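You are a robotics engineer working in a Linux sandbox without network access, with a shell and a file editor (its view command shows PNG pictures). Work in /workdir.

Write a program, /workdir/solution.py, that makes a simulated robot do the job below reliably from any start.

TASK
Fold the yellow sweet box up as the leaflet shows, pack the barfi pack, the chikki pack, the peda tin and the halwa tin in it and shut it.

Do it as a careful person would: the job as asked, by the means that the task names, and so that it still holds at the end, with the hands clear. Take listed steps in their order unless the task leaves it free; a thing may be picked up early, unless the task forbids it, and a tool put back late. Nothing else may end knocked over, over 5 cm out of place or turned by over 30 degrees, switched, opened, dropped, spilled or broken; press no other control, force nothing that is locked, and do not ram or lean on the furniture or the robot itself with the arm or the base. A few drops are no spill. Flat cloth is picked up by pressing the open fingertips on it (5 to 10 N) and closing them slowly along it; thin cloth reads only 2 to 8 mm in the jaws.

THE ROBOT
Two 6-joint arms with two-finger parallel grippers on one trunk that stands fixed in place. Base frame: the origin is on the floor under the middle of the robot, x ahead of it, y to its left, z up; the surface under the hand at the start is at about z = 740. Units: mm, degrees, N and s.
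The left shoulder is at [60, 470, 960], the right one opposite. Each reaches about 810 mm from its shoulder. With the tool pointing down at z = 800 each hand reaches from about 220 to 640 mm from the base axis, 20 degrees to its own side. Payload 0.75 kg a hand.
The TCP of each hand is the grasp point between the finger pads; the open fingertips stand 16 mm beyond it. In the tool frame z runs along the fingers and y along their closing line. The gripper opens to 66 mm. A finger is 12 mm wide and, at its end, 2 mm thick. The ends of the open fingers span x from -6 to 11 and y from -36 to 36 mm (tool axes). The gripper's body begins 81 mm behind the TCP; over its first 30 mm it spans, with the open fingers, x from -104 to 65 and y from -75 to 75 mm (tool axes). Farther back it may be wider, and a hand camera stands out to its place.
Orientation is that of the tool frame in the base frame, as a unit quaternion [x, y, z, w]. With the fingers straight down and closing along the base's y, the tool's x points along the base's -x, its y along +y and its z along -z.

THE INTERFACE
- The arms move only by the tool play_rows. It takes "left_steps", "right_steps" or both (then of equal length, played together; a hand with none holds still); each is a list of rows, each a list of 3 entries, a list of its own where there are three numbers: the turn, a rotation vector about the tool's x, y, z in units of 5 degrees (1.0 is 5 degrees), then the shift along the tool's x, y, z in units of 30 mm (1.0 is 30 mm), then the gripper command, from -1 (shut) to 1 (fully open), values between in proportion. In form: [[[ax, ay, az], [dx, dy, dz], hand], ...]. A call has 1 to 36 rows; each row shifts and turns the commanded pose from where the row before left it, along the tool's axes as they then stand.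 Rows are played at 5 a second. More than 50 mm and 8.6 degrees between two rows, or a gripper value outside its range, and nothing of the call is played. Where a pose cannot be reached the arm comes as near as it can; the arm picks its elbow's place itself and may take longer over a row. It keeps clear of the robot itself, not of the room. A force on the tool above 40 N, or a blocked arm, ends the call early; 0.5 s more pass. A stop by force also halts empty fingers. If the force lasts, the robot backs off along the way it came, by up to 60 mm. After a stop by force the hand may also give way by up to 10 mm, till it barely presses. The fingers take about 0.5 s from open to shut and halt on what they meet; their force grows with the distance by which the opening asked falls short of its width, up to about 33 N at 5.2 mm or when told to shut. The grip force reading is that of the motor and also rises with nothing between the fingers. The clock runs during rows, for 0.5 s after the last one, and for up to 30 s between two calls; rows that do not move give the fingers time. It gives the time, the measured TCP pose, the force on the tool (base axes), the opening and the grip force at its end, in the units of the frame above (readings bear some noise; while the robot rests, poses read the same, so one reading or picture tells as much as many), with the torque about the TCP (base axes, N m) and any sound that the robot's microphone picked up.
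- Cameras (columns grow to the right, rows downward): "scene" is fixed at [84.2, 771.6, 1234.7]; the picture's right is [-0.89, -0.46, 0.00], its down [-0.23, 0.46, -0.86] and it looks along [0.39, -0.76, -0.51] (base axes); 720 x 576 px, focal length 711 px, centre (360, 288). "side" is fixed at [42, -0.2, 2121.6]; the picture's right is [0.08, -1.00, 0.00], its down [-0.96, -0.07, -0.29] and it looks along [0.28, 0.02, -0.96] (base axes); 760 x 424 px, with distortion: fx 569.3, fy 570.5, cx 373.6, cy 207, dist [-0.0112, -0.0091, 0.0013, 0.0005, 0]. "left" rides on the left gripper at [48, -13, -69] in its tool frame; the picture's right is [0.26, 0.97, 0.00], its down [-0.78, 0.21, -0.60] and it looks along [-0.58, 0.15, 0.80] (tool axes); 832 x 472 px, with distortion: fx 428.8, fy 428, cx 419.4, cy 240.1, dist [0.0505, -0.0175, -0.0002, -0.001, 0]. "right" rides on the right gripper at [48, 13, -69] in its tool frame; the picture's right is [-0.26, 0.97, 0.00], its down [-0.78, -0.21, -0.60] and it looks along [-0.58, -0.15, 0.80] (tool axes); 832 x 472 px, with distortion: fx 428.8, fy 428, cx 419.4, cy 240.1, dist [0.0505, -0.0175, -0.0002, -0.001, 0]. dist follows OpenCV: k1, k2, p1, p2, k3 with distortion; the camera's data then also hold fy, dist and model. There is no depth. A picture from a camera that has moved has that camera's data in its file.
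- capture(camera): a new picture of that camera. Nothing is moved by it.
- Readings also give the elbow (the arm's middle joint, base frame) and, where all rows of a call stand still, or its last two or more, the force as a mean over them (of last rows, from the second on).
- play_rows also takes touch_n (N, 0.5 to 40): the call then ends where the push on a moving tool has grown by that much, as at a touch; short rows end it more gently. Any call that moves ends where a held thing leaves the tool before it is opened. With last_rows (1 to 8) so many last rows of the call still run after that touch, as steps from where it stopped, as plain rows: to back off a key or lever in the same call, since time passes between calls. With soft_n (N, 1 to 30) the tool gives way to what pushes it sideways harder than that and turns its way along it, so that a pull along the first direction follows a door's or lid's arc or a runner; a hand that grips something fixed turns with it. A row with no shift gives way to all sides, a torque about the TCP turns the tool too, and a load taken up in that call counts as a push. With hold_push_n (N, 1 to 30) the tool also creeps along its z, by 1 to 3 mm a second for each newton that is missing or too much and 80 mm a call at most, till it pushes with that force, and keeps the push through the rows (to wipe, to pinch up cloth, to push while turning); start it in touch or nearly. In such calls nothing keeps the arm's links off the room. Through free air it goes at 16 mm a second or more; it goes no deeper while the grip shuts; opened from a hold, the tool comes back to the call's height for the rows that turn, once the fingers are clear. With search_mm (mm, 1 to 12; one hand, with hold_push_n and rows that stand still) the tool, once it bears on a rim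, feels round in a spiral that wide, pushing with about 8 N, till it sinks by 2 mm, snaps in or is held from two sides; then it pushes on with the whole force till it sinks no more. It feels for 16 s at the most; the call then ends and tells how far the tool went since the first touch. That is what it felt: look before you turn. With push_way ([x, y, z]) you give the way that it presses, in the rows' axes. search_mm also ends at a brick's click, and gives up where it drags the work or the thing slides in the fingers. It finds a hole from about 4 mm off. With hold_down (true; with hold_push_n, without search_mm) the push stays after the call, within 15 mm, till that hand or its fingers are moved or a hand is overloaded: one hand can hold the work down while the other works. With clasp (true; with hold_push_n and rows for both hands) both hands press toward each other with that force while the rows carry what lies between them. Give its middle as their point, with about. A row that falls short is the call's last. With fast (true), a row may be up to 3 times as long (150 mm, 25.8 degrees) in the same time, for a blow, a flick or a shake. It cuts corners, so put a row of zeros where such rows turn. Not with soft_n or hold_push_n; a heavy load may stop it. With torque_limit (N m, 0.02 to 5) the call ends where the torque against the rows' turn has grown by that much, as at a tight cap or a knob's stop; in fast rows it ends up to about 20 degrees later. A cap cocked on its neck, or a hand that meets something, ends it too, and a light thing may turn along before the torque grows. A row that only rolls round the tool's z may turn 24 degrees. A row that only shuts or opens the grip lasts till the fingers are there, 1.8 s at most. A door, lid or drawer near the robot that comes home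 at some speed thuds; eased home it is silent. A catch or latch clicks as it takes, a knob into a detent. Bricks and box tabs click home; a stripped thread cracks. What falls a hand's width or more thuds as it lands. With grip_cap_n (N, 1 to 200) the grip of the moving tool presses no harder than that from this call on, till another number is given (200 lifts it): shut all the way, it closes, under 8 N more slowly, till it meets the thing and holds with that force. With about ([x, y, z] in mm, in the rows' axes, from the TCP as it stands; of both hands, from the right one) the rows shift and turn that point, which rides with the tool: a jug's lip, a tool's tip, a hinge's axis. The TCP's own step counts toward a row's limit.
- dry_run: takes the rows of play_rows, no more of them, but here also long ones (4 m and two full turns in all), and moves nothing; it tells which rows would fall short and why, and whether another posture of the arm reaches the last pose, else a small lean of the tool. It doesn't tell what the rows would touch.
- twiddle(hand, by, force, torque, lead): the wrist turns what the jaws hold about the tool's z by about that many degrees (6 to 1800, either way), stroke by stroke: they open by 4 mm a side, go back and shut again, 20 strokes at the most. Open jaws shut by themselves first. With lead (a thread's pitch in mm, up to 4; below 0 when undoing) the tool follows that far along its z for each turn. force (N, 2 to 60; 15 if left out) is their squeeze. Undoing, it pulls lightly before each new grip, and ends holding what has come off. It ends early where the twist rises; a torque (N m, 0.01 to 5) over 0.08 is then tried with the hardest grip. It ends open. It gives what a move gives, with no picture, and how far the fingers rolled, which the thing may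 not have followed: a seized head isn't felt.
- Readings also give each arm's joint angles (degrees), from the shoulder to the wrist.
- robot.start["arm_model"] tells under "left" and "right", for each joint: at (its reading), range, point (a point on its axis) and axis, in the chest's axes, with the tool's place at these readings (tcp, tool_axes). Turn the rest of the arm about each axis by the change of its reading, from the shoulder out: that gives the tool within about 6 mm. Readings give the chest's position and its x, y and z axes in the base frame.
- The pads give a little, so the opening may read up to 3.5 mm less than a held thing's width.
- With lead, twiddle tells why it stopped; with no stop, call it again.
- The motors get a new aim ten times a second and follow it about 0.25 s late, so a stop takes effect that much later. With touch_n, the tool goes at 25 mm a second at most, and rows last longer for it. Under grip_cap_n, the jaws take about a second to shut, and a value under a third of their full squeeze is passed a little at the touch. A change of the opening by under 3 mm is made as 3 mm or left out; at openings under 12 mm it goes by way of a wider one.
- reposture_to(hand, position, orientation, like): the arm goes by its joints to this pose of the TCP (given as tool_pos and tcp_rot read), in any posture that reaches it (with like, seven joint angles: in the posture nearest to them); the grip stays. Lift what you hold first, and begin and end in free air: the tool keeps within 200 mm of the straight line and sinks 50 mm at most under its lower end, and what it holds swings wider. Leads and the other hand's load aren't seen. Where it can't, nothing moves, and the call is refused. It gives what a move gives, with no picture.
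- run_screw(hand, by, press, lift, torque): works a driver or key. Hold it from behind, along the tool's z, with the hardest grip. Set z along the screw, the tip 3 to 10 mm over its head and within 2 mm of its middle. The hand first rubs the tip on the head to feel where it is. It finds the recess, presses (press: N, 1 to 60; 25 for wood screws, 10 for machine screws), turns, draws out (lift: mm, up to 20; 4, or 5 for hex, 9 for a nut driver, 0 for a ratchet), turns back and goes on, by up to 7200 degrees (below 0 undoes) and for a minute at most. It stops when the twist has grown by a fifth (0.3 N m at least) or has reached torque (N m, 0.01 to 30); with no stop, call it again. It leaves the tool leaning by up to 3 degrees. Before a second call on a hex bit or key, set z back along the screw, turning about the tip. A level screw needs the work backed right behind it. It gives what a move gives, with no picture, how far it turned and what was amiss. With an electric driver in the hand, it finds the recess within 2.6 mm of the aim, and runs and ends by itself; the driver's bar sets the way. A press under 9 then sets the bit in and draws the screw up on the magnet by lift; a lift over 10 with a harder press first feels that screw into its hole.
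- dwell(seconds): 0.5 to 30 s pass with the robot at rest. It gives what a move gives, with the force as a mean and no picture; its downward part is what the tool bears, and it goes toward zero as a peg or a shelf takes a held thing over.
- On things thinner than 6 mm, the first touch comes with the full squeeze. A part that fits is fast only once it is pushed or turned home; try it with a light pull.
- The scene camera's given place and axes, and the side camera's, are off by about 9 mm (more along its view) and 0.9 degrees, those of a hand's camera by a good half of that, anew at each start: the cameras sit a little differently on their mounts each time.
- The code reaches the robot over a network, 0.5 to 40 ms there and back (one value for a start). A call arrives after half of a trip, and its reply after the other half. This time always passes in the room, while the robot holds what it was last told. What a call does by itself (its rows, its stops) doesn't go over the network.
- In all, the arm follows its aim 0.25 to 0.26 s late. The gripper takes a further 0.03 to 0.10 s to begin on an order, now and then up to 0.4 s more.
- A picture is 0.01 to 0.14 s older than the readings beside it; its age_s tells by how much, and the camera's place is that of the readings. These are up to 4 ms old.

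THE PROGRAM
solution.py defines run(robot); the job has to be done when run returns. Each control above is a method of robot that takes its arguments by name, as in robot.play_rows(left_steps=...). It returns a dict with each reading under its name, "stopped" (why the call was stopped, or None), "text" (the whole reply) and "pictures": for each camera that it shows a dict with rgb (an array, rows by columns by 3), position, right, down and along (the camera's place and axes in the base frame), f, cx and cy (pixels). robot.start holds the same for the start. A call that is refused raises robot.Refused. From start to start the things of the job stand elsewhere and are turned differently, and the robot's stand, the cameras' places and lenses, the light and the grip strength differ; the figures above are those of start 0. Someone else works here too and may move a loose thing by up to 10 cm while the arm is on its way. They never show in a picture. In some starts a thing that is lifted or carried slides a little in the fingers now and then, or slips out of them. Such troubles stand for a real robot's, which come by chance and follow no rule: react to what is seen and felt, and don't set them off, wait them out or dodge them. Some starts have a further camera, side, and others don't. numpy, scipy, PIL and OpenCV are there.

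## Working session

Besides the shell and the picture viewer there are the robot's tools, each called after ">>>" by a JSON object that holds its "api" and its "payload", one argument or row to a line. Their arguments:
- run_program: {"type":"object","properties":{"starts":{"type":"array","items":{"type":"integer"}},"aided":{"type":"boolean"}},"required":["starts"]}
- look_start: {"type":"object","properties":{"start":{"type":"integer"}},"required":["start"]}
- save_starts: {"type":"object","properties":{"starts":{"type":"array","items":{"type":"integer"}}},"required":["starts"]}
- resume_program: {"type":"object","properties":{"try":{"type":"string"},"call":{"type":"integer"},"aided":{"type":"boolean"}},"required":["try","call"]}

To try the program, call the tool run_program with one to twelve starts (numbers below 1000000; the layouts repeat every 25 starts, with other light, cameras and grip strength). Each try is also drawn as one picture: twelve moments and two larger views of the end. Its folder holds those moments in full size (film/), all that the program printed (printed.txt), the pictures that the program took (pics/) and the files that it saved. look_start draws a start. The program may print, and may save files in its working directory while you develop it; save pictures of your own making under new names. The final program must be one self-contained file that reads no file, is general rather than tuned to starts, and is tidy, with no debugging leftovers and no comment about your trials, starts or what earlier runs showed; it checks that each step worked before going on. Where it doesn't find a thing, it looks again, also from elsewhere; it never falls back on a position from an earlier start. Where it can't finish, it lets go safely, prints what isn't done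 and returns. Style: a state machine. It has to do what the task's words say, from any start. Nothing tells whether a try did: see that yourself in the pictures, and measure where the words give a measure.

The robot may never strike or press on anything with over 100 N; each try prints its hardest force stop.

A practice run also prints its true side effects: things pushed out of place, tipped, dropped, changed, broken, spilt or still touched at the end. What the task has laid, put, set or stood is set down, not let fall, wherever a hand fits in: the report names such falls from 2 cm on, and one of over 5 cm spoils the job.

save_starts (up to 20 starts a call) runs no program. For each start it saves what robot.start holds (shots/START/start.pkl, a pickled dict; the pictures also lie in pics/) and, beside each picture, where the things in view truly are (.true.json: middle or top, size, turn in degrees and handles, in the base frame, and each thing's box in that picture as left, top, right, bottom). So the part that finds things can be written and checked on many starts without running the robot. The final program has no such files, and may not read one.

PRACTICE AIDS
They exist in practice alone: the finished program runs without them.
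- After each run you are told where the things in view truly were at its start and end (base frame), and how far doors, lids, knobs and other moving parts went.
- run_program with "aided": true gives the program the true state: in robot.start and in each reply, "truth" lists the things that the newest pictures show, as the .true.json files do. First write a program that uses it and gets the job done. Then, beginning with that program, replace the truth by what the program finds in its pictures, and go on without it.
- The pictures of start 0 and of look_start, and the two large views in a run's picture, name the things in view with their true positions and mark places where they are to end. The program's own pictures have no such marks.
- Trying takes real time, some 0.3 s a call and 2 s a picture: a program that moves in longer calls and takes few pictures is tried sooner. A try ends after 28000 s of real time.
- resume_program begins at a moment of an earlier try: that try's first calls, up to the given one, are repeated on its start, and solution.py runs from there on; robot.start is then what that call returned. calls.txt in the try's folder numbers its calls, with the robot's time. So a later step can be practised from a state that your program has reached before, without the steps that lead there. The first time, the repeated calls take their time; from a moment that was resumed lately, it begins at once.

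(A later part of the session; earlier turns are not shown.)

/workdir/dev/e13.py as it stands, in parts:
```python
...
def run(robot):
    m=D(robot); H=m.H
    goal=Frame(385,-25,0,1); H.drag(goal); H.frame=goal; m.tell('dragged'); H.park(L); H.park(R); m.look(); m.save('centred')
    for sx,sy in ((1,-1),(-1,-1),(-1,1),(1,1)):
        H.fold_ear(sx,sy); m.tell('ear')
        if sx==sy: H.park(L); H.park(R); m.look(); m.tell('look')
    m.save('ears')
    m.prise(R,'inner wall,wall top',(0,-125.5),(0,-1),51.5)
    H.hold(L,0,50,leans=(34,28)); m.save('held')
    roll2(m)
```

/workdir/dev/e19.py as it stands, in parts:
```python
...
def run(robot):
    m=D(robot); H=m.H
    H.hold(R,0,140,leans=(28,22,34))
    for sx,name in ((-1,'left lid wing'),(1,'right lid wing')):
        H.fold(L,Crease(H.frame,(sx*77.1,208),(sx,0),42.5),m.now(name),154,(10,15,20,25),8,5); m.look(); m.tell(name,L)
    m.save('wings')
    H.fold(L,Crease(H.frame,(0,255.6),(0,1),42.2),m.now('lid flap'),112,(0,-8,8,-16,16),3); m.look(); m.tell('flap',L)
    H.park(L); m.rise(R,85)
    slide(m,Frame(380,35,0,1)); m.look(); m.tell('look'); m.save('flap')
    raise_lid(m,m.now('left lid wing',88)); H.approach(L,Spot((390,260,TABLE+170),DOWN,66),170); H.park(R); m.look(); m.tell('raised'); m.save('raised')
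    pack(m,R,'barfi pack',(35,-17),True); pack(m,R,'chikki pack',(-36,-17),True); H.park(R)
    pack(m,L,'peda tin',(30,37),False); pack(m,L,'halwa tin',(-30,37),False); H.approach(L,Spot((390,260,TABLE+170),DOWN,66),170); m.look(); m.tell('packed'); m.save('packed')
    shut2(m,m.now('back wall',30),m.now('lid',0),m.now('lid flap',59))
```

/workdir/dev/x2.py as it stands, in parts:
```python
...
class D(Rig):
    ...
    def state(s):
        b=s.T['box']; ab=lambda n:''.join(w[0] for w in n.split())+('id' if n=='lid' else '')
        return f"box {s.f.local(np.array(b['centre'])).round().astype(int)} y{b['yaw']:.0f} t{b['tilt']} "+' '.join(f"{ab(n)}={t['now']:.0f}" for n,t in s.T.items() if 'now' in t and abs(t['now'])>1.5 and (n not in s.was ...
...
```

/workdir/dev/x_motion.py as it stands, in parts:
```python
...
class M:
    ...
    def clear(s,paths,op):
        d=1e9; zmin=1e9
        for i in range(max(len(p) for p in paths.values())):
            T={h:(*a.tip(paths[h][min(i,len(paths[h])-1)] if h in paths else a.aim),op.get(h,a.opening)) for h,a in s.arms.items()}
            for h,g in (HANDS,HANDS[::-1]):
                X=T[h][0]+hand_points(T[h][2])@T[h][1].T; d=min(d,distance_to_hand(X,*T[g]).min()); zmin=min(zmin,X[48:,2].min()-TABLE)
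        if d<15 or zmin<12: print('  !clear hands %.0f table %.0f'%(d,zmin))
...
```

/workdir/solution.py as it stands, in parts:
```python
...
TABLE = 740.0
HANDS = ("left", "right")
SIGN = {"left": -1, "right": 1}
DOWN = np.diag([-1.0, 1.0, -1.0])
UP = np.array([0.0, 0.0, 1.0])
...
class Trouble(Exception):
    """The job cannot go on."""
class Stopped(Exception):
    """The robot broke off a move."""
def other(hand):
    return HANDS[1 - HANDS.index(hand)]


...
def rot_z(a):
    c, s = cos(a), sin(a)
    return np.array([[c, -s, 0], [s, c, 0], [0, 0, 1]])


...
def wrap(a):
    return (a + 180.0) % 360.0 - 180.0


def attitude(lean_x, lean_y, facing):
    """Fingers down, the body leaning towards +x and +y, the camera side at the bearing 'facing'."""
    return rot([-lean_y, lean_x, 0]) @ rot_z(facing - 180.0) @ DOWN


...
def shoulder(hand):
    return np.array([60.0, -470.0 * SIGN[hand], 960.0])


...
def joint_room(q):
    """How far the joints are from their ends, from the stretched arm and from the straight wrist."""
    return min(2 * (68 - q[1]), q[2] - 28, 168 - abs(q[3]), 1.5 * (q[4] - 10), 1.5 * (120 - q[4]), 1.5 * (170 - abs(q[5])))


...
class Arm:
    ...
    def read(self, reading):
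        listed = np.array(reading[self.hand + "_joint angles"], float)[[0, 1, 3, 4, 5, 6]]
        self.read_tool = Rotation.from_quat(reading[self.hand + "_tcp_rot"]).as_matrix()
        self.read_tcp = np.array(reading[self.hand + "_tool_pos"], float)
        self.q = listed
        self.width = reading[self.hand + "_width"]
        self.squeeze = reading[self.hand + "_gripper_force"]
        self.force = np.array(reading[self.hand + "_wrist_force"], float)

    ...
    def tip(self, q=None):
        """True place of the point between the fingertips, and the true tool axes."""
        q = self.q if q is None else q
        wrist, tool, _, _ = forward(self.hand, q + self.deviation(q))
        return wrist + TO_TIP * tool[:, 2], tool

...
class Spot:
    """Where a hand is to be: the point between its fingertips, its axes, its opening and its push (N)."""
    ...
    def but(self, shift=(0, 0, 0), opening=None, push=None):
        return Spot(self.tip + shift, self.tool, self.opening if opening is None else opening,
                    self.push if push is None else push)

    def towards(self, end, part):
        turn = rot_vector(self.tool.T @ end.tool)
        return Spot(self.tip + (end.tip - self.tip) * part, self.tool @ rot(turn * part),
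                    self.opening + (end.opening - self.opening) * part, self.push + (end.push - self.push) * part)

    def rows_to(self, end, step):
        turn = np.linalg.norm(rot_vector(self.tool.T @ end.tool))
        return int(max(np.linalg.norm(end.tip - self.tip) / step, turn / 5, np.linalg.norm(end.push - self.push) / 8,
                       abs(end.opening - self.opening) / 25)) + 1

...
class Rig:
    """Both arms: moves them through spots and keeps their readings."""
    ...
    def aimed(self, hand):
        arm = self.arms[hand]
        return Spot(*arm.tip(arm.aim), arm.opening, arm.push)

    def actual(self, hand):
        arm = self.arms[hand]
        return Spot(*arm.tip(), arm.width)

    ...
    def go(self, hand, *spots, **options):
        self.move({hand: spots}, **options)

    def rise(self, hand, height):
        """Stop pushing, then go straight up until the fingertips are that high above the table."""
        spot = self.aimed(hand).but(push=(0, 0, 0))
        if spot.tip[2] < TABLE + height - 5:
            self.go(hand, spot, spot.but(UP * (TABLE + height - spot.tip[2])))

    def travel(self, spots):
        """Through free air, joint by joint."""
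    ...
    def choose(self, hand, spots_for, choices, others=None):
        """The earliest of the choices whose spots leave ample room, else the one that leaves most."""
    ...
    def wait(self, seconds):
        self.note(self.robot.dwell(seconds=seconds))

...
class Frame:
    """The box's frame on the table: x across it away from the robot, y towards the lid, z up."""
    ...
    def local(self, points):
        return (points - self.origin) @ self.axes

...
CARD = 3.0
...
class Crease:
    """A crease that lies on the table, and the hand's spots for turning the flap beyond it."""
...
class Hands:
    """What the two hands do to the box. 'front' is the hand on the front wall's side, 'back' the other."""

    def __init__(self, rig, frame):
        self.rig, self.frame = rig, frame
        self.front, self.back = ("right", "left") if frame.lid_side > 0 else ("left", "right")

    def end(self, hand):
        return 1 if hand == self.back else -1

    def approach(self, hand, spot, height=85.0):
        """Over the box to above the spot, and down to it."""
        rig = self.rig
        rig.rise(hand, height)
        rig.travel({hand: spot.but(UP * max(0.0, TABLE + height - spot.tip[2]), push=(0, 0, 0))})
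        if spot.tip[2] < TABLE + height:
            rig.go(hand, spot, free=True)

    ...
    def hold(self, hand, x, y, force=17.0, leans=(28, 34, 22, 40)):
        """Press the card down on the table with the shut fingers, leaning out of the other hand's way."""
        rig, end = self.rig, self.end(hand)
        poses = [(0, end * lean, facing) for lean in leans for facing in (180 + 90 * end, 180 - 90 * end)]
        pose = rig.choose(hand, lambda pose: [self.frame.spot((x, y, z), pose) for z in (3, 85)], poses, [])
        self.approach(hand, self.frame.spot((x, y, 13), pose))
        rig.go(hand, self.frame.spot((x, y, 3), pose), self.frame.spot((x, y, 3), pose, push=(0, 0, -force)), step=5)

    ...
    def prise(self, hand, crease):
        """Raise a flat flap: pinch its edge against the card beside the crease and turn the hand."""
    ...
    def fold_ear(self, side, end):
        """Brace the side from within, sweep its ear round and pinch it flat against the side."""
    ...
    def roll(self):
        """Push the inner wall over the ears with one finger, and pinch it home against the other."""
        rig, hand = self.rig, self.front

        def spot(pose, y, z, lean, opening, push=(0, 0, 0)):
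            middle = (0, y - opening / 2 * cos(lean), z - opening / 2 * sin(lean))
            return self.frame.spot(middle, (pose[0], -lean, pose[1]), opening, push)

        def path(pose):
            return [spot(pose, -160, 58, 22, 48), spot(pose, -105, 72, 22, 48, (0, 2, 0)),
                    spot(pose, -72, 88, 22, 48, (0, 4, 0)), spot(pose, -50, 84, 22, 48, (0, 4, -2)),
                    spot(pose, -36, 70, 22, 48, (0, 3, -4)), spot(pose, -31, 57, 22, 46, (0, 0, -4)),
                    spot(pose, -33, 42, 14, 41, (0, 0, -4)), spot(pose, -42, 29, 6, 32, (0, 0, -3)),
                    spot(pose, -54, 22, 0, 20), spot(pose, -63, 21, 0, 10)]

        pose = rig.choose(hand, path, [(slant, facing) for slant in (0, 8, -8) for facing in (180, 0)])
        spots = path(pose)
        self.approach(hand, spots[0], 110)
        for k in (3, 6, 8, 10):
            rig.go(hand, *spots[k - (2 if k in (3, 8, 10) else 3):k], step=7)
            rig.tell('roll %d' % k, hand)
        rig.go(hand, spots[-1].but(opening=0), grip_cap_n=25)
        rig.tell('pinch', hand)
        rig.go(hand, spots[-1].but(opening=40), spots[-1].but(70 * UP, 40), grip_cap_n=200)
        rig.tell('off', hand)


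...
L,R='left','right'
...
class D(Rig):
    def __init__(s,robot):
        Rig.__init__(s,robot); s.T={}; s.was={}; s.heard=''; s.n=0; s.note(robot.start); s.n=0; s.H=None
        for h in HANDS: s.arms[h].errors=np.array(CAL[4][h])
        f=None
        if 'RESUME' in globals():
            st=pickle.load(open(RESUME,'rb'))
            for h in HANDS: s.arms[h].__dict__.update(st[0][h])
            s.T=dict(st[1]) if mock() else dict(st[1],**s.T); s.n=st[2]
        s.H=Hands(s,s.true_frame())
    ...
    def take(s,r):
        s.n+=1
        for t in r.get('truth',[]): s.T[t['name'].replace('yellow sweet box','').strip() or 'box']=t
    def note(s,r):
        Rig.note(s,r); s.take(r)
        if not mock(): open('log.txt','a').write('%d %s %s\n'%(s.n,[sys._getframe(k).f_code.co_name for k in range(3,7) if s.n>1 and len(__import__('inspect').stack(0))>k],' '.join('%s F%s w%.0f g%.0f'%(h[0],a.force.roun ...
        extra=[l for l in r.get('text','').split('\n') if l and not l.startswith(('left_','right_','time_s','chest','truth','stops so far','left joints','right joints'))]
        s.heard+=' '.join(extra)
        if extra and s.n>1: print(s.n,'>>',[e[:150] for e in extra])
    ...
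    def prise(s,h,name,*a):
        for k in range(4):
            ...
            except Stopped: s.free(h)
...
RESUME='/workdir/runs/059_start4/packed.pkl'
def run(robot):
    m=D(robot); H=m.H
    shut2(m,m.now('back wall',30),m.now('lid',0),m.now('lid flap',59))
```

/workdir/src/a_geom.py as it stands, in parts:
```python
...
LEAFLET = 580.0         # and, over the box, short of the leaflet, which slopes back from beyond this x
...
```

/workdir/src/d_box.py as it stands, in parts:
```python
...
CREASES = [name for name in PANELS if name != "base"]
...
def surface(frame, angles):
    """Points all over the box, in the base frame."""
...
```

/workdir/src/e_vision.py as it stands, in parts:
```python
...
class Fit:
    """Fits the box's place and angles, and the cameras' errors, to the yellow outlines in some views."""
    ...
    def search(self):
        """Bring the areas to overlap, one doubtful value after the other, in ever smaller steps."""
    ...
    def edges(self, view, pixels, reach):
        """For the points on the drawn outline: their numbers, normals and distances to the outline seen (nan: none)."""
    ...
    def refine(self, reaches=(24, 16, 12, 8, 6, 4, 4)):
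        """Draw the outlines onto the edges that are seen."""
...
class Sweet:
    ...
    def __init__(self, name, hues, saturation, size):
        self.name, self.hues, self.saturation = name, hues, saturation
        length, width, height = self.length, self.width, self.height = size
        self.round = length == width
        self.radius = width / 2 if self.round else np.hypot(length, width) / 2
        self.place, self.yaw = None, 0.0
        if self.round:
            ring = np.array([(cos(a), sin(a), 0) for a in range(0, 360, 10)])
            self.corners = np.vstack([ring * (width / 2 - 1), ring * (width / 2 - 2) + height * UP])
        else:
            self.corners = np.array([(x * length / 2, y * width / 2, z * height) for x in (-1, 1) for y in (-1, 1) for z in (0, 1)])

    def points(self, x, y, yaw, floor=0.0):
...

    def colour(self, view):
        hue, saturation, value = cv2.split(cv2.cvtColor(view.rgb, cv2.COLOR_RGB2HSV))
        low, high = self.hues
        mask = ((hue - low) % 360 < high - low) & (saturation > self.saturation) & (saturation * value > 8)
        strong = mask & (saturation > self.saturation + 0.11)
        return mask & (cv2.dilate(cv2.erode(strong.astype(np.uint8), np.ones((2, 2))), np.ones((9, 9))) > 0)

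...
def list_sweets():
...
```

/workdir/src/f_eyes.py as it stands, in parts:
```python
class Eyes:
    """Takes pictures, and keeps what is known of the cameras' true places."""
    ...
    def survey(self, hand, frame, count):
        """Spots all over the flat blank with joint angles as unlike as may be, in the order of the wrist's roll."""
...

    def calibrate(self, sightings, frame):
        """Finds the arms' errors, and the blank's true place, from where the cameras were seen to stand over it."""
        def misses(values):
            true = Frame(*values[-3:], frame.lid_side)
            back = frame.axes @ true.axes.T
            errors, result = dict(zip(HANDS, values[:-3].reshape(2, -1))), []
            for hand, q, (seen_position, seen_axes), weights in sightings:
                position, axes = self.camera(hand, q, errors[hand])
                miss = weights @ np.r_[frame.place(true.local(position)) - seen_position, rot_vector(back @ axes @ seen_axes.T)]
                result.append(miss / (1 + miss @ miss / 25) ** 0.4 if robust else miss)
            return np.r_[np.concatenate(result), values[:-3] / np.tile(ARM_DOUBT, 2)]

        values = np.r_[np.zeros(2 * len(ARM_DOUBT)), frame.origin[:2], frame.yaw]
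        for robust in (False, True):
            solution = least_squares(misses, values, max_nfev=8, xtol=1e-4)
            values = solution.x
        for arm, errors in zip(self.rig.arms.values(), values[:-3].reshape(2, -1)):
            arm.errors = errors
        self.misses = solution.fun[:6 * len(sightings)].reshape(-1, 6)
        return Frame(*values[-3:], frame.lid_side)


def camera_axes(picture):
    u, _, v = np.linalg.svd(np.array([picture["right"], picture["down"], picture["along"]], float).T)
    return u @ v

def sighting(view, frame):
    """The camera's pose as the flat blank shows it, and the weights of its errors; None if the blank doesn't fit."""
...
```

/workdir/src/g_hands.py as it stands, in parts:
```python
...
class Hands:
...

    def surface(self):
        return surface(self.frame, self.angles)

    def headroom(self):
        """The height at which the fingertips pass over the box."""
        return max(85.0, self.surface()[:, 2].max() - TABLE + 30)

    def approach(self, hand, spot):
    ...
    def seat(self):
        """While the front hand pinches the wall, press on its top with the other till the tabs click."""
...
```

```bash
cd /workdir; cat > src/h_porter.py <<'E'


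class Porter:
    """Takes the sweets from place to place."""

    def __init__(self, hands, sweets):
        self.hands, self.rig, self.sweets = hands, hands.rig, sweets

    def obstacles(self, sweet):
        """Points of all that stands up from the table, but for that sweet."""
        box = self.hands.surface()
        return np.vstack([box[box[:, 2] > TABLE + 6]] + [each.surface() for each in self.sweets if each is not sweet] + [[0, 0, 0]])

    @staticmethod
    def grasp(sweet, pose, place, yaw, lift=0.0, opening=66.0):
        tool = rot_z(yaw) @ attitude(*pose)
        return Spot(np.r_[place, TABLE + lift + sweet.height / 2] + (sweet.height / 2 - 6) * tool[:, 2], tool, opening)

    def plan(self, sweet, goals, leans):
        """A hand's pose on the sweet, its heading, and the goal (place and heading) to which it can be taken so; or None."""
        def spots(choice):
            pose, yaw, goal = choice
            start, end = self.grasp(sweet, pose, sweet.place, yaw, 170), self.grasp(sweet, pose, *goal, 170)
            return [self.grasp(sweet, pose, sweet.place, yaw, lift) for lift in (0, 40, 90)] + [
                self.grasp(sweet, pose, *goal, 70, sweet.width)] + [start.towards(end, part) for part in np.linspace(0, 1, 9)]

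        yaws = range(0, 360, 30) if sweet.round else (sweet.yaw, sweet.yaw + 180)
        choices = [((along, across, facing), yaw, (place, yaw if turned is None else turned)) for along, across in leans
                   for place, turned in goals for yaw in sorted(yaws, key=lambda yaw: abs(wrap(yaw - (turned or 0))))
                   for facing in (180, 0)]
        return self.rig.choose(hand_for(sweet.place), spots, choices, [self.obstacles(sweet)], 0.0)

    def route(self, sweet, start, end):
        """Spots along which the held sweet goes from above its start to above its end, no higher than it must."""
        obstacles, count = self.obstacles(sweet), start.rows_to(end, 25.0) + 1
        spots, lifts = [start.towards(end, part) for part in np.linspace(0, 1, count)], []
        for spot in spots:
            near = np.linalg.norm(obstacles[:, :2] - spot.tip[:2], axis=1) < sweet.radius + 22
            lift = np.max(obstacles[near, 2] - TABLE + 10, initial=18)
            while spot.but(lift * UP, sweet.width).distance(obstacles) < 10:
                lift += 8
            lifts.append(lift)
        return [spot.but(max(lifts[:k + 2]) * UP) for k, spot in enumerate(spots)]

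    def carry(self, sweet, plan, floor):
        """Picks the sweet up and sets it down at the plan's goal, on a floor of that height."""
        rig, hand, (pose, yaw, goal) = self.rig, hand_for(sweet.place), plan
        arm = rig.arms[hand]
        start, end = self.grasp(sweet, pose, sweet.place, yaw, 0, 0), self.grasp(sweet, pose, *goal, floor, 0)
        self.hands.approach(hand, start.but(opening=66))
        if rig.actual(hand).tip[2] > start.tip[2] + 7:
            raise Stopped("the fingers came down on something")
        rig.go(hand, start, start, grip_cap_n=12)
        if not self.holds(hand, sweet):
            raise Stopped("the fingers missed the " + sweet.name)
        end = end.but(UP * (rig.actual(hand).tip[2] - start.tip[2]))
        sweet.held_by = hand
        rig.go(hand, *self.route(sweet, start, end), step=25, free=True)
        if not self.holds(hand, sweet):
            raise Stopped("the " + sweet.name + " slipped out")
        sweet.place, sweet.yaw = goal[0], sweet.yaw + goal[1] - yaw
        rig.go(hand, end.but(14 * UP), step=12, free=True)
        rig.go(hand, end, end.but(push=-2.5 * UP), step=4)
        self.release(sweet, end)

    def holds(self, hand, sweet):
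        return sweet.width - 9 < self.rig.arms[hand].width < sweet.width + 9

    def release(self, sweet, spot):
        hand, sweet.held_by = sweet.held_by, None
        opened = spot.but(opening=self.rig.arms[hand].width + 8)
        self.rig.go(hand, opened, opened, opened.but(UP * (TABLE + 75 - spot.tip[2])), step=10, grip_cap_n=200)

    def set_down(self, sweet):
        """After a stop: lowers the sweet where it is, if it is still in the fingers, until it rests on something."""
        rig, hand = self.rig, sweet.held_by
        spot = rig.actual(hand).but(opening=0)
        sweet.place = spot.tip[:2]
        while self.holds(hand, sweet) and rig.actual(hand).tip[2] < spot.tip[2] + 4 and spot.tip[2] > TABLE + 3:
            spot = spot.but(-UP * min(8.0, spot.tip[2] - TABLE - 2))
            rig.go(hand, spot, step=4)
        self.release(sweet, rig.actual(hand))

    def draw_in(self, sweet):
        """Slides a sweet that is too far off for a grasp towards the shoulder, with the shut fingers on its top."""
        rig, hand = self.rig, hand_for(sweet.place)
        top = np.r_[sweet.place, TABLE + sweet.height]
        way = (shoulder(hand) - top) * (1, 1, 0)
        way /= np.linalg.norm(way)
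        bearing = np.degrees(np.arctan2(way[1], way[0]))

        def spot(pose, drawn, lift, push=(0, 0, 0)):
            return Spot(top + drawn * way + lift * UP, rot_z(bearing) @ attitude(*pose), 0, push)

        pose = rig.choose(hand, lambda pose: [spot(pose, 0, 0), spot(pose, 0, 65), spot(pose, 90, 0)],
                          [(lean, 0, facing) for lean in (20, 30, 40, 50) for facing in (0, 90, 270)], [self.obstacles(sweet)])
        self.hands.approach(hand, spot(pose, 0, 10))
        rig.go(hand, spot(pose, 0, 0), spot(pose, 0, 0, -4 * UP), spot(pose, 90, 0, -4 * UP), spot(pose, 90, 15), step=6)
        sweet.place = sweet.place + 90 * way[:2]


def hand_for(place):
    return "left" if place[1] > 0 else "right"
E
python3 - <<'E'
p='/workdir/src/e_vision.py'; s=open(p).read()
s=s.replace('''        self.place, self.yaw = None, 0.0
''','''        self.place, self.yaw, self.held_by, self.packed = None, 0.0, None, False
''')
s=s.replace('''    def colour(self, view):''','''    def surface(self):
        if self.place is None:
            return np.zeros((0, 3))
        corners = self.points(*self.place, self.yaw)
        return corners[::3] if self.round else ((corners[:, None] + corners) / 2).reshape(-1, 3)

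    def colour(self, view):''')
open(p,'w').write(s)
E
cat > src/i_job.py <<'E'


# ---------------------------------------------------------------- the job

WORK_X = 400.0
FOR_WALLS, FOR_LID, FOR_PACKING = -25.0, -60.0, 35.0        # where along the table the box is worked on
SIDES = {"near": -1, "far": 1}
BERTHS = ((35, -17, 0), (-36, -17, 0), (30, 37, 90), (-30, 37, 90))     # x, y and heading of each sweet in the box


class Job:
    """The states of the job. Each one does one thing, looks at what came of it and returns the state to go on with."""

    def __init__(self, robot):
        self.rig = Rig(robot)
        self.eyes = Eyes(self.rig)
        self.sweets = list_sweets()
        self.hands = self.porter = None
        self.state = self.find_blank
        self.tries, self.doubts, self.fold_to = Counter(), {}, {}

    def work(self):
        stopped = False
        while self.state:
            try:
                if stopped:
                    self.recover()
                    stopped = False
                self.state = self.state()
            except Stopped:
                stopped = True

    def attempt(self, what, limit):
        self.tries[what] += 1
        if self.tries[what] > limit:
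            raise Trouble("could not " + what)

    def recover(self):
        self.attempt("move the arms freely", 40)
        self.let_go()
        if self.porter:
            self.look()

    def let_go(self):
        for sweet in self.sweets:
            if sweet.held_by:
                self.porter.set_down(sweet)
        if self.hands:
            self.hands.let_go(HANDS)

    def stand_aside(self, hands):
        self.rig.rise(hands, 190)
        self.rig.travel({hand: Spot((380, -370 * SIGN[hand], TABLE + 230), DOWN, 66) for hand in hands})

    # ------------------------------------------------------------ looking

    def expect(self, name, angle, doubt):
        """Notes what the next move should make of a crease, and returns its angle so far."""
        before, self.hands.angles[name], self.doubts[name] = self.hands.angles[name], angle, doubt
        return before

    def look(self):
        """Looks at the box from both ends and from the side, and finds its place and the angles of its creases."""
        hands, eyes = self.hands, self.eyes
        lengthwise = hands.frame.local(hands.surface())[:, 1]
        targets = {hands.front: min(lengthwise.min() + 130, 20), hands.back: max(lengthwise.max() - 130, -20)}
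        self.rig.rise(HANDS, hands.headroom() + 15)
        self.rig.travel({hand: eyes.spot(hand, hands.frame.place((0, y, 20)), -90 * SIGN[hand], 38, 340) for hand, y in targets.items()})
        fit = self.fit([eyes.take(name) for name in (*HANDS, "scene")])
        if fit.agreement < 0.6:
            self.attempt("make out the box", 6)
            self.stand_aside(HANDS)
            fit = max(fit, self.fit([eyes.take(name) for name in (*HANDS, "scene")]), key=lambda fit: fit.agreement)
        hands.frame, hands.angles = fit.box()
        self.doubts = {}

    def fit(self, views):
        fits = []
        for frame_doubt, least in (((8, 8, 4), 2.0), ((45, 45, 15), 2.0), ((20, 20, 8), 20.0)):
            frame = max(fits, key=lambda fit: fit.agreement).box()[0] if fits else self.hands.frame
            fits.append(Fit(views, frame, self.hands.angles, frame_doubt, {name: self.doubts.get(name, least) for name in CREASES}))
            fits[-1].search()
            if fits[-1].refine().agreement > 0.85:
                break
        return max(fits, key=lambda fit: fit.agreement)

    def in_box(self, place):
        return bool(np.all(np.abs(self.hands.frame.local(np.r_[place, 0])[:2]) < (68, 56))) and self.hands.angles["front"] > 60

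    def peer(self, sweet, place, distance):
        """What a hand's camera finds of the sweet when it looks at that place."""
        hand, inside = hand_for(sweet.place if sweet.place is not None and abs(place[1]) < 130 else place), self.in_box(place)
        target = np.r_[place, TABLE + 12]
        away = shoulder(hand) - target
        bearing = np.degrees(np.arctan2(away[1], away[0]))
        sights = [(bearing + turn, slope, distance + more) for slope in ((12, 20) if inside else (35, 20, 50))
                  for more in (0, 60) for turn in (0, 30, -30, 60, -60, 90, -90, 120, -120)]
        sight = self.rig.choose(hand, lambda sight: [self.eyes.spot(hand, target, *sight)], sights,
                                [self.porter.obstacles(None), self.rig.aimed(other(hand)).points()])
        self.hands.approach(hand, self.eyes.spot(hand, target, *sight))
        return sweet.finds(self.eyes.take(hand), CARD * inside)

    def likely_places(self, sweet):
        if sweet.place is not None:
            yield sweet.place, 200
        self.stand_aside(HANDS)
        for miss, pose in sweet.finds(self.eyes.take("scene"))[:2]:
            if miss < 12:
                yield pose[:2], 200
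        yield self.hands.frame.origin[:2], 260
        for y, x in itertools.product((380, -380, 150, -150), (340, 560)):
            yield np.array([x, y], float), 330

    def locate(self, sweet):
        """Finds the sweet from close by: where it was, else where the fixed camera shows it, else anywhere on the table."""
        for place, distance in self.likely_places(sweet):
            for _ in range(3):
                finds = self.peer(sweet, place, distance)
                if not finds or finds[0][0] > 9:
                    break
                miss, pose = finds[0]
                if miss < (6 if self.in_box(place) else 3) and np.linalg.norm(pose[:2] - place) < 30:
                    sweet.place, sweet.yaw, sweet.packed = pose[:2], pose[2], self.in_box(pose[:2])
                    return
                place, distance = pose[:2], 200
        raise Trouble("could not find the " + sweet.name)

    # ------------------------------------------------------------ keeping the place of work in order

    def station(self, y):
        return Frame(WORK_X, y * self.hands.frame.lid_side, 0.0, self.hands.frame.lid_side)

    def in_the_way(self, sweet, place):
        """Whether a sweet at that place would be met by the box, or by the fingers that work along its edges."""
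        hands, walls = self.hands, self.station(FOR_WALLS)
        zones = [(surface(self.station(FOR_PACKING), {"front": 90, "top": 90, "inner": 90}), 22)]
        if hands.angles["front"] < 60:
            zones += [(surface(walls, {}), 38)] + [(surface(hands.frame.towards(walls, part), {}), 4) for part in np.linspace(0.1, 0.9, 9)]
        return any(np.linalg.norm(points[:, :2] - place, axis=1).min() < sweet.radius + margin for points, margin in zones)

    def put_by(self, sweet):
        """Takes the sweet to a free place beside the work that is easy to reach."""
        side = np.sign(sweet.place[1])
        places = [np.array([x, side * y]) for x in range(350, 560, 25) for y in range(290, 420, 20)]
        places = [place for place in places if not self.in_the_way(sweet, place) and not self.in_the_way(sweet, place - (0, 10 * side))
                  and all(np.linalg.norm(place - each.place) > 100 for each in self.sweets if each is not sweet)]
        places.sort(key=lambda place: np.linalg.norm(place - sweet.place))
        leans = [(0, 0)] + [(along, across) for lean in (8, 16, 24, 32) for along in (lean, -lean) for across in (0, 6, -6)]
        plan = self.porter.plan(sweet, [(place, None) for place in places[:1]], leans)
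        if plan:
            self.porter.carry(sweet, plan, 0.0)
        else:
            self.porter.draw_in(sweet)

    def settled(self, y):
        """True if the box stands at that station with no sweet in its way; else does one thing about it."""
        hands, goal = self.hands, self.station(y)
        for sweet in self.sweets:
            if not sweet.packed and self.in_the_way(sweet, sweet.place) and self.tries["clear the " + sweet.name] < 4:
                self.attempt("clear the " + sweet.name, 4)
                self.locate(sweet)
                if self.in_the_way(sweet, sweet.place):
                    self.put_by(sweet)
                    self.locate(sweet)
                self.look()
                return False
        if np.all(np.abs(hands.frame.origin - goal.origin) < (15, 25, 1)) and abs(hands.frame.yaw) < 7:
            return True
        self.attempt("bring the box to its place of work", 14)
        (hands.slide if hands.angles["front"] > 80 else hands.drag)(goal)
        hands.frame = goal
        self.look()
        return False

    def prised(self, hand, names, point, out, length):
        """True if these creases stand open enough for a finger to get behind the flap; else prises it up."""
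        if sum(self.hands.angles[name] for name in names) > 12:
            return True
        self.attempt("prise up the " + names[0], 6)
        for name in names:
            self.expect(name, 24 / len(names), 12)
        self.hands.prise(hand, Crease(self.hands.frame, point, out, length))
        self.look()
        return False

    def fold(self, hand, name, crease, rest, first_to, *how):
        """Folds a flap over so that it comes to rest at about the angle 'rest'; further than before, if it fell short."""
        self.attempt("fold the " + name, 5)
        angle = self.expect(name, rest, 30)
        to = min(self.fold_to[name] + 1.3 * (rest - angle), 172) if name in self.fold_to and angle > 45 else first_to
        self.fold_to[name] = to
        self.hands.fold(hand, crease, angle, to, *how)

    # ------------------------------------------------------------ states

    def find_blank(self):
        self.attempt("find the flat box", 4)
        self.stand_aside(HANDS)
        views, fits = [self.eyes.take("scene", (0.01, 0.01))], []
        if self.tries["find the flat box"] > 2:
            self.rig.travel({hand: self.eyes.spot(hand, np.array([WORK_X, 0, TABLE]), -90 * SIGN[hand], 38, 420) for hand in HANDS})
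            views = [self.eyes.take(hand, (8, 3)) for hand in HANDS]
        for lid_side in (1, -1):
            guesses = [Fit(views, Frame(WORK_X, 0, yaw, lid_side), {}, (70, 70, 25), {}) for yaw in (-60, 0, 60)]
            fits.append(min(guesses, key=Fit.search).refine())
        best = max(fits, key=lambda fit: fit.agreement)
        if best.agreement < 0.65:
            return self.find_blank
        self.hands = Hands(self.rig, best.box()[0])
        return self.calibrate

    def calibrate(self):
        """Pictures of the flat blank from many sides tell how far the arms and cameras are off their readings."""
        rig, eyes, frame, sightings = self.rig, self.eyes, self.hands.frame, []
        for hand in HANDS:
            for spot in eyes.survey(hand, frame, 14):
                rig.travel({hand: spot})
                seen = sighting(eyes.take(hand, (15, 4)), frame)
                if seen:
                    sightings.append((hand, rig.arms[hand].q, *seen))
            self.stand_aside([hand])
        view = eyes.take("scene", (0.01, 0.01))
        check = Fit([view], frame, {}, (40, 40, 15), {})
        check.search()
        moved = np.linalg.norm(check.refine().box()[0].origin - frame.origin) > 4 and self.tries["find the flat box"] < 3
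        if moved or min(sum(seen[0] == hand for seen in sightings) for hand in HANDS) < 8:
            return self.find_blank
        self.hands.frame = eyes.calibrate(sightings, frame, view)
        self.porter = Porter(self.hands, self.sweets)
        return self.find_sweets

    def find_sweets(self):
        view = self.eyes.take("scene")
        for sweet in self.sweets:
            sweet.place = next((pose[:2] for miss, pose in sweet.finds(view) if miss < 12), None)
        for sweet in self.sweets:
            self.locate(sweet)
        self.look()
        return self.fold_sides

    def fold_sides(self):
        hands = self.hands
        if not (self.settled(FOR_WALLS) and all(self.prised(hands.front, [name + " side"], (81.6 * side, -45), (side, 0), 51)
                                                for name, side in SIDES.items())):
            return self.fold_sides
        low = {name + " side": side for name, side in SIDES.items() if hands.angles[name + " side"] < 80}
        if not low:
            return self.fold_ears
        hands.hold(hands.back, 0, 45)
        for name, side in low.items():
            self.fold(hands.front, name, Crease(hands.frame, (81.6 * side, -25), (side, 0), 51), 88, 150, (-10, -15, -20, -25), 8, 9)
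        self.look()
        return self.fold_sides

    def fold_ears(self):
        for side, end in (("far", "front"), ("near", "front"), ("near", "back"), ("far", "back")):
            name = "%s %s ear" % (side, end)
            if self.hands.angles[name] < 55:
                if self.settled(FOR_WALLS):
                    self.attempt("fold the " + name, 4)
                    self.expect(name, 86, 36)
                    self.hands.fold_ear(SIDES[side], 1 if end == "back" else -1)
                    self.look()
                return self.fold_ears
        return self.roll_front

    def roll_front(self):
        hands = self.hands
        if hands.angles["front"] > 82 and hands.angles["top"] + hands.angles["inner"] > 150 and (
                self.rig.clicks or self.tries["lock the front wall"] > 2):
            return self.fold_wings
        if self.settled(FOR_WALLS) and self.prised(hands.front, ["inner", "top"], (0, -125.5), (0, -1), 51.5):
            self.attempt("lock the front wall", 4)
            for name in ("front", "top", "inner"):
                self.expect(name, 90, 30)
            self.rig.clicks = 0
            hands.roll()
            hands.seat()
            self.look()
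        return self.roll_front

    def fold_wings(self):
        hands = self.hands
        low = {name + " wing": side for name, side in SIDES.items() if hands.angles[name + " wing"] < 89}
        if not low and hands.angles["flap"] > 48:
            return self.raise_lid
        if (self.settled(FOR_LID) and all(self.prised(hands.back, [name], (77.1 * side, 204), (side, 0), 42.5) for name, side in low.items())
                and self.prised(hands.back, ["flap"], (0, 255.6), (0, 1), 42.2)):
            hands.hold(hands.front, 0, 140, (28, 22, 34))
            for name, side in low.items():
                self.fold(hands.back, name, Crease(hands.frame, (77.1 * side, 208), (side, 0), 42.5), 95, 153, (10, 15, 20, 25), 8, 5)
            if hands.angles["flap"] <= 48:
                self.fold(hands.back, "flap", Crease(hands.frame, (0, 255.6), (0, 1), 42.2), 58, 112, (0, -8, 8, -16, 16), 3, 4)
            self.look()
        return self.fold_wings

    def raise_lid(self):
        if self.hands.angles["back"] > 18:
            return self.pack
        if self.settled(FOR_PACKING):
            self.attempt("raise the lid", 4)
            try:
                self.hands.raise_lid()
            finally:
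                self.expect("back", 30, 15)
                self.expect("lid", 2, 6)
            self.look()
        return self.raise_lid

    def pack(self):
        for sweet, (x, y, turn) in zip(self.sweets, BERTHS):
            if not sweet.packed:
                self.locate(sweet)
                if not sweet.packed:
                    self.attempt("pack the " + sweet.name, 7)
                    frame = self.hands.frame
                    plan = self.porter.plan(sweet, [(frame.place((x, y, 0))[:2], frame.yaw + turn)],
                                            [(along, 0) for along in (0, 8, -8, 16, -16)])
                    if plan:
                        self.porter.carry(sweet, plan, CARD)
                    else:
                        self.put_by(sweet)
                    self.look()
                return self.pack
        return self.shut

    def shut(self):
        angles = self.hands.angles
        if angles["back"] > 82 and angles["lid"] > 84:
            return None
        if self.settled(FOR_PACKING):
            self.attempt("shut the lid", 4)
            try:
                self.hands.shut()
            finally:
                for name in ("back", "lid", "flap"):
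                    self.expect(name, 90, 30)
            self.rig.wait(5)
            self.look()
        return self.shut


def run(robot):
    job = Job(robot)
    try:
        job.work()
    except (Trouble, robot.Refused) as trouble:
        print("Stopped in the step '%s': %s." % (job.state.__name__.replace("_", " "), trouble))
        print("Not packed: %s. The box is not shut." % (", ".join(sweet.name for sweet in job.sweets if not sweet.packed) or "nothing"))
        try:
            job.let_go()
            job.stand_aside(HANDS)
        except (Stopped, robot.Refused):
            print("The hands could not be taken clear.")
    else:
        print("The box is folded, packed and shut.")
E
python3 - <<'E'
p='/workdir/src/f_eyes.py'; s=open(p).read()
s=s.replace('''    def calibrate(self, sightings, frame):
        """Finds the arms' errors, and the blank's true place, from where the cameras were seen to stand over it."""
''','''    def calibrate(self, sightings, frame, scene_view):
        """Finds the arms' and cameras' errors, and returns the blank's true place, from where the cameras stood over it."""
''')
s=s.replace('''        self.misses = solution.fun[:6 * len(sightings)].reshape(-1, 6)
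        return Frame(*values[-3:], frame.lid_side)
''','''        self.misses = solution.fun[:6 * len(sightings)].reshape(-1, 6)
        frame = Frame(*values[-3:], frame.lid_side)
        scene_view.doubt = np.repeat([9.0, 0.9], 3)
        seen = sighting(scene_view, frame)
        self.scene, self.finger_margin = seen[0] if seen else self.scene, 12
        return frame
''')
open(p,'w').write(s)
E
cat > dev/x4.py <<'E'


# ================================================================ DEV ONLY
import pickle, sys, os, io, time, traceback
np.set_printoptions(precision=1, suppress=True, linewidth=220)
def mock(): return 'MOCK' in globals()
TN={'front':'front wall','top':'wall top','inner':'inner wall','back':'back wall','lid':'lid','flap':'lid flap'}
def truth_name(n,ls):
    if n in TN: return TN[n]
    side,part=n.split(' ',1); return ('right ' if (side=='far')==(ls>0) else 'left ')+part.replace('wing','lid wing')
AB=lambda n:''.join(w[0] for w in n.split()) if ' ' in n else n[:2]
class Proxy:
    def __init__(s,robot): s.r=robot; s.start=robot.start; s.Refused=robot.Refused; s.n=0; s.T={}; s.fresh=set(); s.take(robot.start); s.pics=[]
    def take(s,r):
        for t in r.get('truth',[]):
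            n=t['name'].replace('yellow sweet box','').strip() or 'box'; s.T[n]=t; s.fresh.add(n)
    def __getattr__(s,name):
        def call(**k):
            r=getattr(s.r,name)(**k); s.n+=1; s.take(r)
            extra=[l for l in r.get('text','').split('\n') if l and not l.startswith(('left_','right_','time_s','chest','truth','stops so far','left joints','right joints'))] if name!='capture' else []
            fr=[f.name for f in traceback.extract_stack()[-9:-1] if f.name not in ('play','move','go','run','work','call','note')][-3:]
            if not mock():
                if extra: print(s.n,fr[-1],'>>',' | '.join(e[:110] for e in extra))
                with open('log.txt','a') as f: f.write('%d %s %s %s\n'%(s.n,name[:4],'.'.join(fr),' '.join('%s F%s w%.0f g%.0f'%(h[0],np.round(r[h+'_wrist_force']).astype(int),r[h+'_width'],r[h+'_gripper_force']) for h in HANDS) if name!='capture' else k))
            return r
        return call
class P(pickle.Pickler):
    def persistent_id(s,o):
        if isinstance(o,Proxy): return 'robot'
        if isinstance(o,type) and globals().get(o.__name__) is o and o.__module__==Proxy.__module__: return o.__name__
class U(pickle.Unpickler):
    def persistent_load(s,i): return s.robot if i=='robot' else globals()[i]
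def plain(o):
    if isinstance(o,Proxy): return ('@robot',)
    if type(o).__module__==Proxy.__module__ and type(o).__name__ in globals() and hasattr(o,'__dict__'): return o
_play=Rig.play
def play(s,steps,free=False,**o):
    d=zmin=mg=xmin=lf=bx=1e9; box=JOB.hands.surface() if JOB.hands and free else None
    for i in range(max(len(p) for p in steps.values())):
        T={}
        for h,a in s.arms.items():
            q,op,_=steps[h][min(i,len(steps[h])-1)] if h in steps else (a.aim,a.opening,0)
            T[h]=Spot(*a.tip(q),op); mg=min(mg,joint_room(q))
        for h,g in (HANDS,HANDS[::-1]):
            X=T[h].points(); d=min(d,T[g].distance(X)); zmin=min(zmin,X[48:,2].min()-TABLE); xmin=min(xmin,X[:,0].min())
            Y=X[np.abs(X[:,1])<300]
            if len(Y): lf=min(lf,LEAFLET-(Y@(1,0,-.55)+.55*TABLE).max())
    if d<8 or zmin<8 or mg<0 or xmin<172 or lf<0: print('  !call %d hands %.0f table %.0f margin %.0f x %.0f leaflet %.0f'%(s.robot.n+1,d,zmin,mg,xmin,lf),*[f.name for f in traceback.extract_stack()[-6:-1] if f.name not in ('move','go')][-3:])
    try: _play(s,steps,free and not mock(),**o)
    finally:
        if mock():
            for h in steps: s.arms[h].q=s.arms[h].aim.copy()
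        else:
            with open('log.txt','a') as f: f.write('      '+' '.join('%s e%s'%(h[0],((s.actual(h).tip-Spot(*s.arms[h].tip(steps[h][-1][0]),0).tip)@(JOB.hands.frame.axes if JOB.hands else np.eye(3))).round(1)) for h in steps)+'\n')
Rig.play=play
def snapshot(job):
    rig=job.rig
    return dict(arms={h:dict(a.__dict__) for h,a in rig.arms.items()},clicks=rig.clicks,eyes={k:v for k,v in job.eyes.__dict__.items() if k!='rig'},
        frame=job.hands and (*job.hands.frame.origin[:2],job.hands.frame.yaw,job.hands.frame.lid_side),angles=job.hands and dict(job.hands.angles),porter=bool(job.porter),
        sweets=[(w.place,w.yaw,w.packed) for w in job.sweets],tries=dict(job.tries),doubts=dict(job.doubts),fold_to=dict(job.fold_to),state=job.state.__name__,n=rig.robot.n,T=rig.robot.T)
def restore(job,d):
    for h in HANDS: job.rig.arms[h].__dict__.update(d['arms'][h])
    job.rig.clicks=d['clicks']; job.eyes.__dict__.update(d['eyes']); job.rig.robot.n=d['n']; job.rig.robot.T=dict(d['T'],**job.rig.robot.T)
    if d['frame']: job.hands=Hands(job.rig,Frame(*d['frame'])); job.hands.angles=d['angles']
    if d['porter']: job.porter=Porter(job.hands,job.sweets)
    for w,x in zip(job.sweets,d['sweets']): w.place,w.yaw,w.packed=x
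    job.tries=Counter(d['tries']); job.doubts=d['doubts']; job.fold_to=d['fold_to']; job.state=getattr(job,d['state'])
def true_frame(T,ls):
    b=T['box']; return Frame(b['centre'][0],b['centre'][1],b['yaw'] if ls>0 else wrap(b['yaw']+180),ls)
class Done(Exception): pass
class Dev(Job):
    shown={}
    def __setattr__(s,k,v):
        s.__dict__[k]=v
        if k=='state' and v and 'fold_to' in s.__dict__ and not mock():
            pickle.dump(snapshot(s),open('st%03d.pkl'%s.rig.robot.n,'wb'))
            if v.__name__!=s.shown.get('state'): s.shown['state']=v.__name__; print(s.rig.robot.n,'==',v.__name__,'t=%.0f'%s.rig.reply['time_s'])
        if k=='state' and v and v.__name__==globals().get('UNTIL'): raise Done
    def fit(s,views):
        h=s.hands; before=dict(frame=(*h.frame.origin[:2],h.frame.yaw,h.frame.lid_side),angles=dict(h.angles),doubts=dict(s.doubts))
        fit=Job.fit(s,views); f,a=fit.box(); R=s.rig.robot; T=R.T; out=[]
        pickle.dump(dict(before,views=[v.raw for v in views],T=T,fresh=R.fresh),open('look%03d.pkl'%R.n,'wb'))
        for n in CREASES:
            t=T.get(truth_name(n,f.lid_side),{}).get('now') if truth_name(n,f.lid_side) in R.fresh else None
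            if abs(a[n]-s.shown.get(n,0))>3 or (t is not None and abs(a[n]-t)>3 and abs(a[n]-t-s.shown.get(n+'e',0))>2):
                s.shown[n]=a[n]; out.append('%s=%.0f'%(AB(n),a[n])+('' if t is None else '(%.0f)'%t)); s.shown[n+'e']=0 if t is None else a[n]-t
        e=''
        if 'box' in T: g=true_frame(T,f.lid_side); e='e%.1f,%.1f,%.1f'%(*(f.origin-g.origin)[:2],f.yaw-g.yaw)+(' tilt%d'%T['box']['tilt'] if T['box']['tilt'] else '')
        print(R.n,'look %.2f [%.0f %.0f %.0f]'%(fit.agreement,*f.origin[:2],f.yaw),e,*out); R.fresh=set(); return fit
    def peer(s,sweet,place,distance):
        F=Job.peer(s,sweet,place,distance); t=s.rig.robot.T.get(sweet.name)
        pickle.dump(dict(view=LAST[0],name=sweet.name,T=s.rig.robot.T),open('peer%03d.pkl'%s.rig.robot.n,'wb'))
        print(s.rig.robot.n,'peer',sweet.name[:5],place.round(),*['%.1f:%s'%(m,x.round()) for m,x in F[:2]],*(['e',F[0][1][:2]-t['centre'][:2],'' if sweet.round else round(wrap(2*(F[0][1][2]-t['yaw']))/2),'z',t['centre'][2]-740,'t',t['tilt']] if F and t else []))
        return F
    def find_sweets(s):
        if not mock():
            m=np.linalg.norm(s.eyes.misses,axis=1); print('calibrated',len(m),'rms %.1f max %.1f'%(np.sqrt((m**2).mean()),m.max()))
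        return Job.find_sweets(s)
LAST=[None]
_view=Eyes.view
def view(s,name,picture,doubt):
    v=_view(s,name,picture,doubt); p=dict(picture,rgb=cv2.imencode('.png',picture['rgb'])[1]); v.raw=LAST[0]=(p,v.position,v.axes,doubt,np.packbits(v.hidden)); return v
Eyes.view=view
class Mocked(Job):
    def fit(s,views):
        class F:
            agreement=1
            def box(_): return s.hands.frame,s.hands.angles
        s.rig.clicks=1; return F()
    def peer(s,sweet,place,distance):
        sweet.finds=lambda *a:[(0,np.r_[sweet.place,sweet.yaw])]; return Job.peer(s,sweet,place,distance)
    def find_blank(s):
        s.stand_aside(HANDS); T=s.rig.robot.T; s.hands=Hands(s.rig,true_frame(T,1 if abs(T['box']['yaw'])<90 else -1)); s.eyes.take=lambda *a:None
        for w in s.sweets: w.place,w.yaw=np.array(T[w.name]['centre'][:2]),T[w.name]['yaw']
        for h in HANDS:
            for spot in s.eyes.survey(h,s.hands.frame,14): s.rig.travel({h:spot})
            s.stand_aside([h])
        s.porter=Porter(s.hands,s.sweets); s.porter.holds=lambda *a:True; s.porter.release=lambda w,spot,r=s.porter.release:(setattr(s.rig.arms[w.held_by],'width',w.width),r(w,spot))
        for w in s.sweets: s.locate(w)
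        s.look(); return s.fold_sides
    def put_by(s,w): a=w.place; Job.put_by(s,w); print('pick put_by',w.name,a,w.place)
def run(robot):
    global JOB
    JOB=job=(Mocked if mock() else Dev)(Proxy(robot))
    if 'RESUME' in globals() and not mock(): restore(job,pickle.load(open(RESUME,'rb')))
    if 'prepare' in globals(): prepare(job)
    try: job.work(); print('DONE',job.rig.robot.n,'t=%.0f'%job.rig.reply['time_s'],{k:v for k,v in job.tries.items() if v>1})
    except Done: print('until',job.rig.robot.n)
    except Trouble as t: print('! TROUBLE',t); job.let_go(); job.stand_aside(HANDS)
E
python3 - <<'E'
p='/workdir/dev/x4.py'; s=open(p).read()
a=s.index('class P(pickle.Pickler)'); b=s.index('_play=Rig.play')
s=s[:a]+s[b:]
s=s.replace("; box=JOB.hands.surface() if JOB.hands and free else None","")
open(p,'w').write(s)
E
cat > dev/mk.sh <<'E'
#!/bin/sh
# mk.sh "python lines to append"  -> dev build
cd /workdir && (cat src/*.py dev/x4.py; printf '%s\n' "$1") > solution.py && python3 -m py_compile solution.py
E
sh dev/mk.sh; for st in 4 1; do time python3 dev/mock.py $st; done
```

```text
  !call 21 hands 220 table 45 margin 16 x 151 leaflet 249 work find_blank travel
pick put_by peda tin [536. 279.] [475. 390.]
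  !call 251 hands 12 table 44 margin -2 x 254 leaflet 119 work raise_lid raise_lid
  !call 253 hands 12 table 46 margin -2 x 254 leaflet 119 work raise_lid raise_lid
  !call 254 hands -16 table 46 margin 29 x 254 leaflet 119 raise_lid look rise
  !call 255 hands -12 table 152 margin 33 x 259 leaflet 196 raise_lid look travel
pick put_by barfi pack [ 377. -422.] [ 375. -410.]
pick put_by barfi pack [ 375. -410.] [ 375. -410.]
pick put_by barfi pack [ 375. -410.] [ 375. -410.]
pick put_by barfi pack [ 375. -410.] [ 375. -410.]
pick put_by barfi pack [ 375. -410.] [ 375. -410.]
pick put_by barfi pack [ 375. -410.] [ 375. -410.]
pick put_by barfi pack [ 375. -410.] [ 375. -410.]
! TROUBLE could not pack the barfi pack
pick put_by peda tin [383. 247.] [350. 290.]
  !call 249 hands 12 table 44 margin -2 x 254 leaflet 119 work raise_lid raise_lid
  !call 251 hands 12 table 46 margin -2 x 254 leaflet 119 work raise_lid raise_lid
  !call 252 hands -16 table 46 margin 29 x 254 leaflet 119 raise_lid look rise
  !call 253 hands -12 table 152 margin 33 x 259 leaflet 195 raise_lid look travel
  !call 274 hands 385 table 80 margin 26 x 322 leaflet -32 pack carry approach
  !call 275 hands 396 table 80 margin 31 x 322 leaflet -32 work pack carry
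  !call 276 hands 49 table 98 margin 28 x 298 leaflet -22 work pack carry
pick put_by peda tin [350. 290.] [350. 290.]
pick put_by peda tin [350. 290.] [350. 290.]
pick put_by peda tin [350. 290.] [350. 290.]
pick put_by peda tin [350. 290.] [350. 290.]
pick put_by peda tin [350. 290.] [350. 290.]
pick put_by peda tin [350. 290.] [350. 290.]
pick put_by peda tin [350. 290.] [350. 290.]
! TROUBLE could not pack the peda tin
real	0m8.651s
user	0m8.701s
sys	0m0.072s

real	0m14.131s
user	0m14.282s
sys	0m0.048s
```

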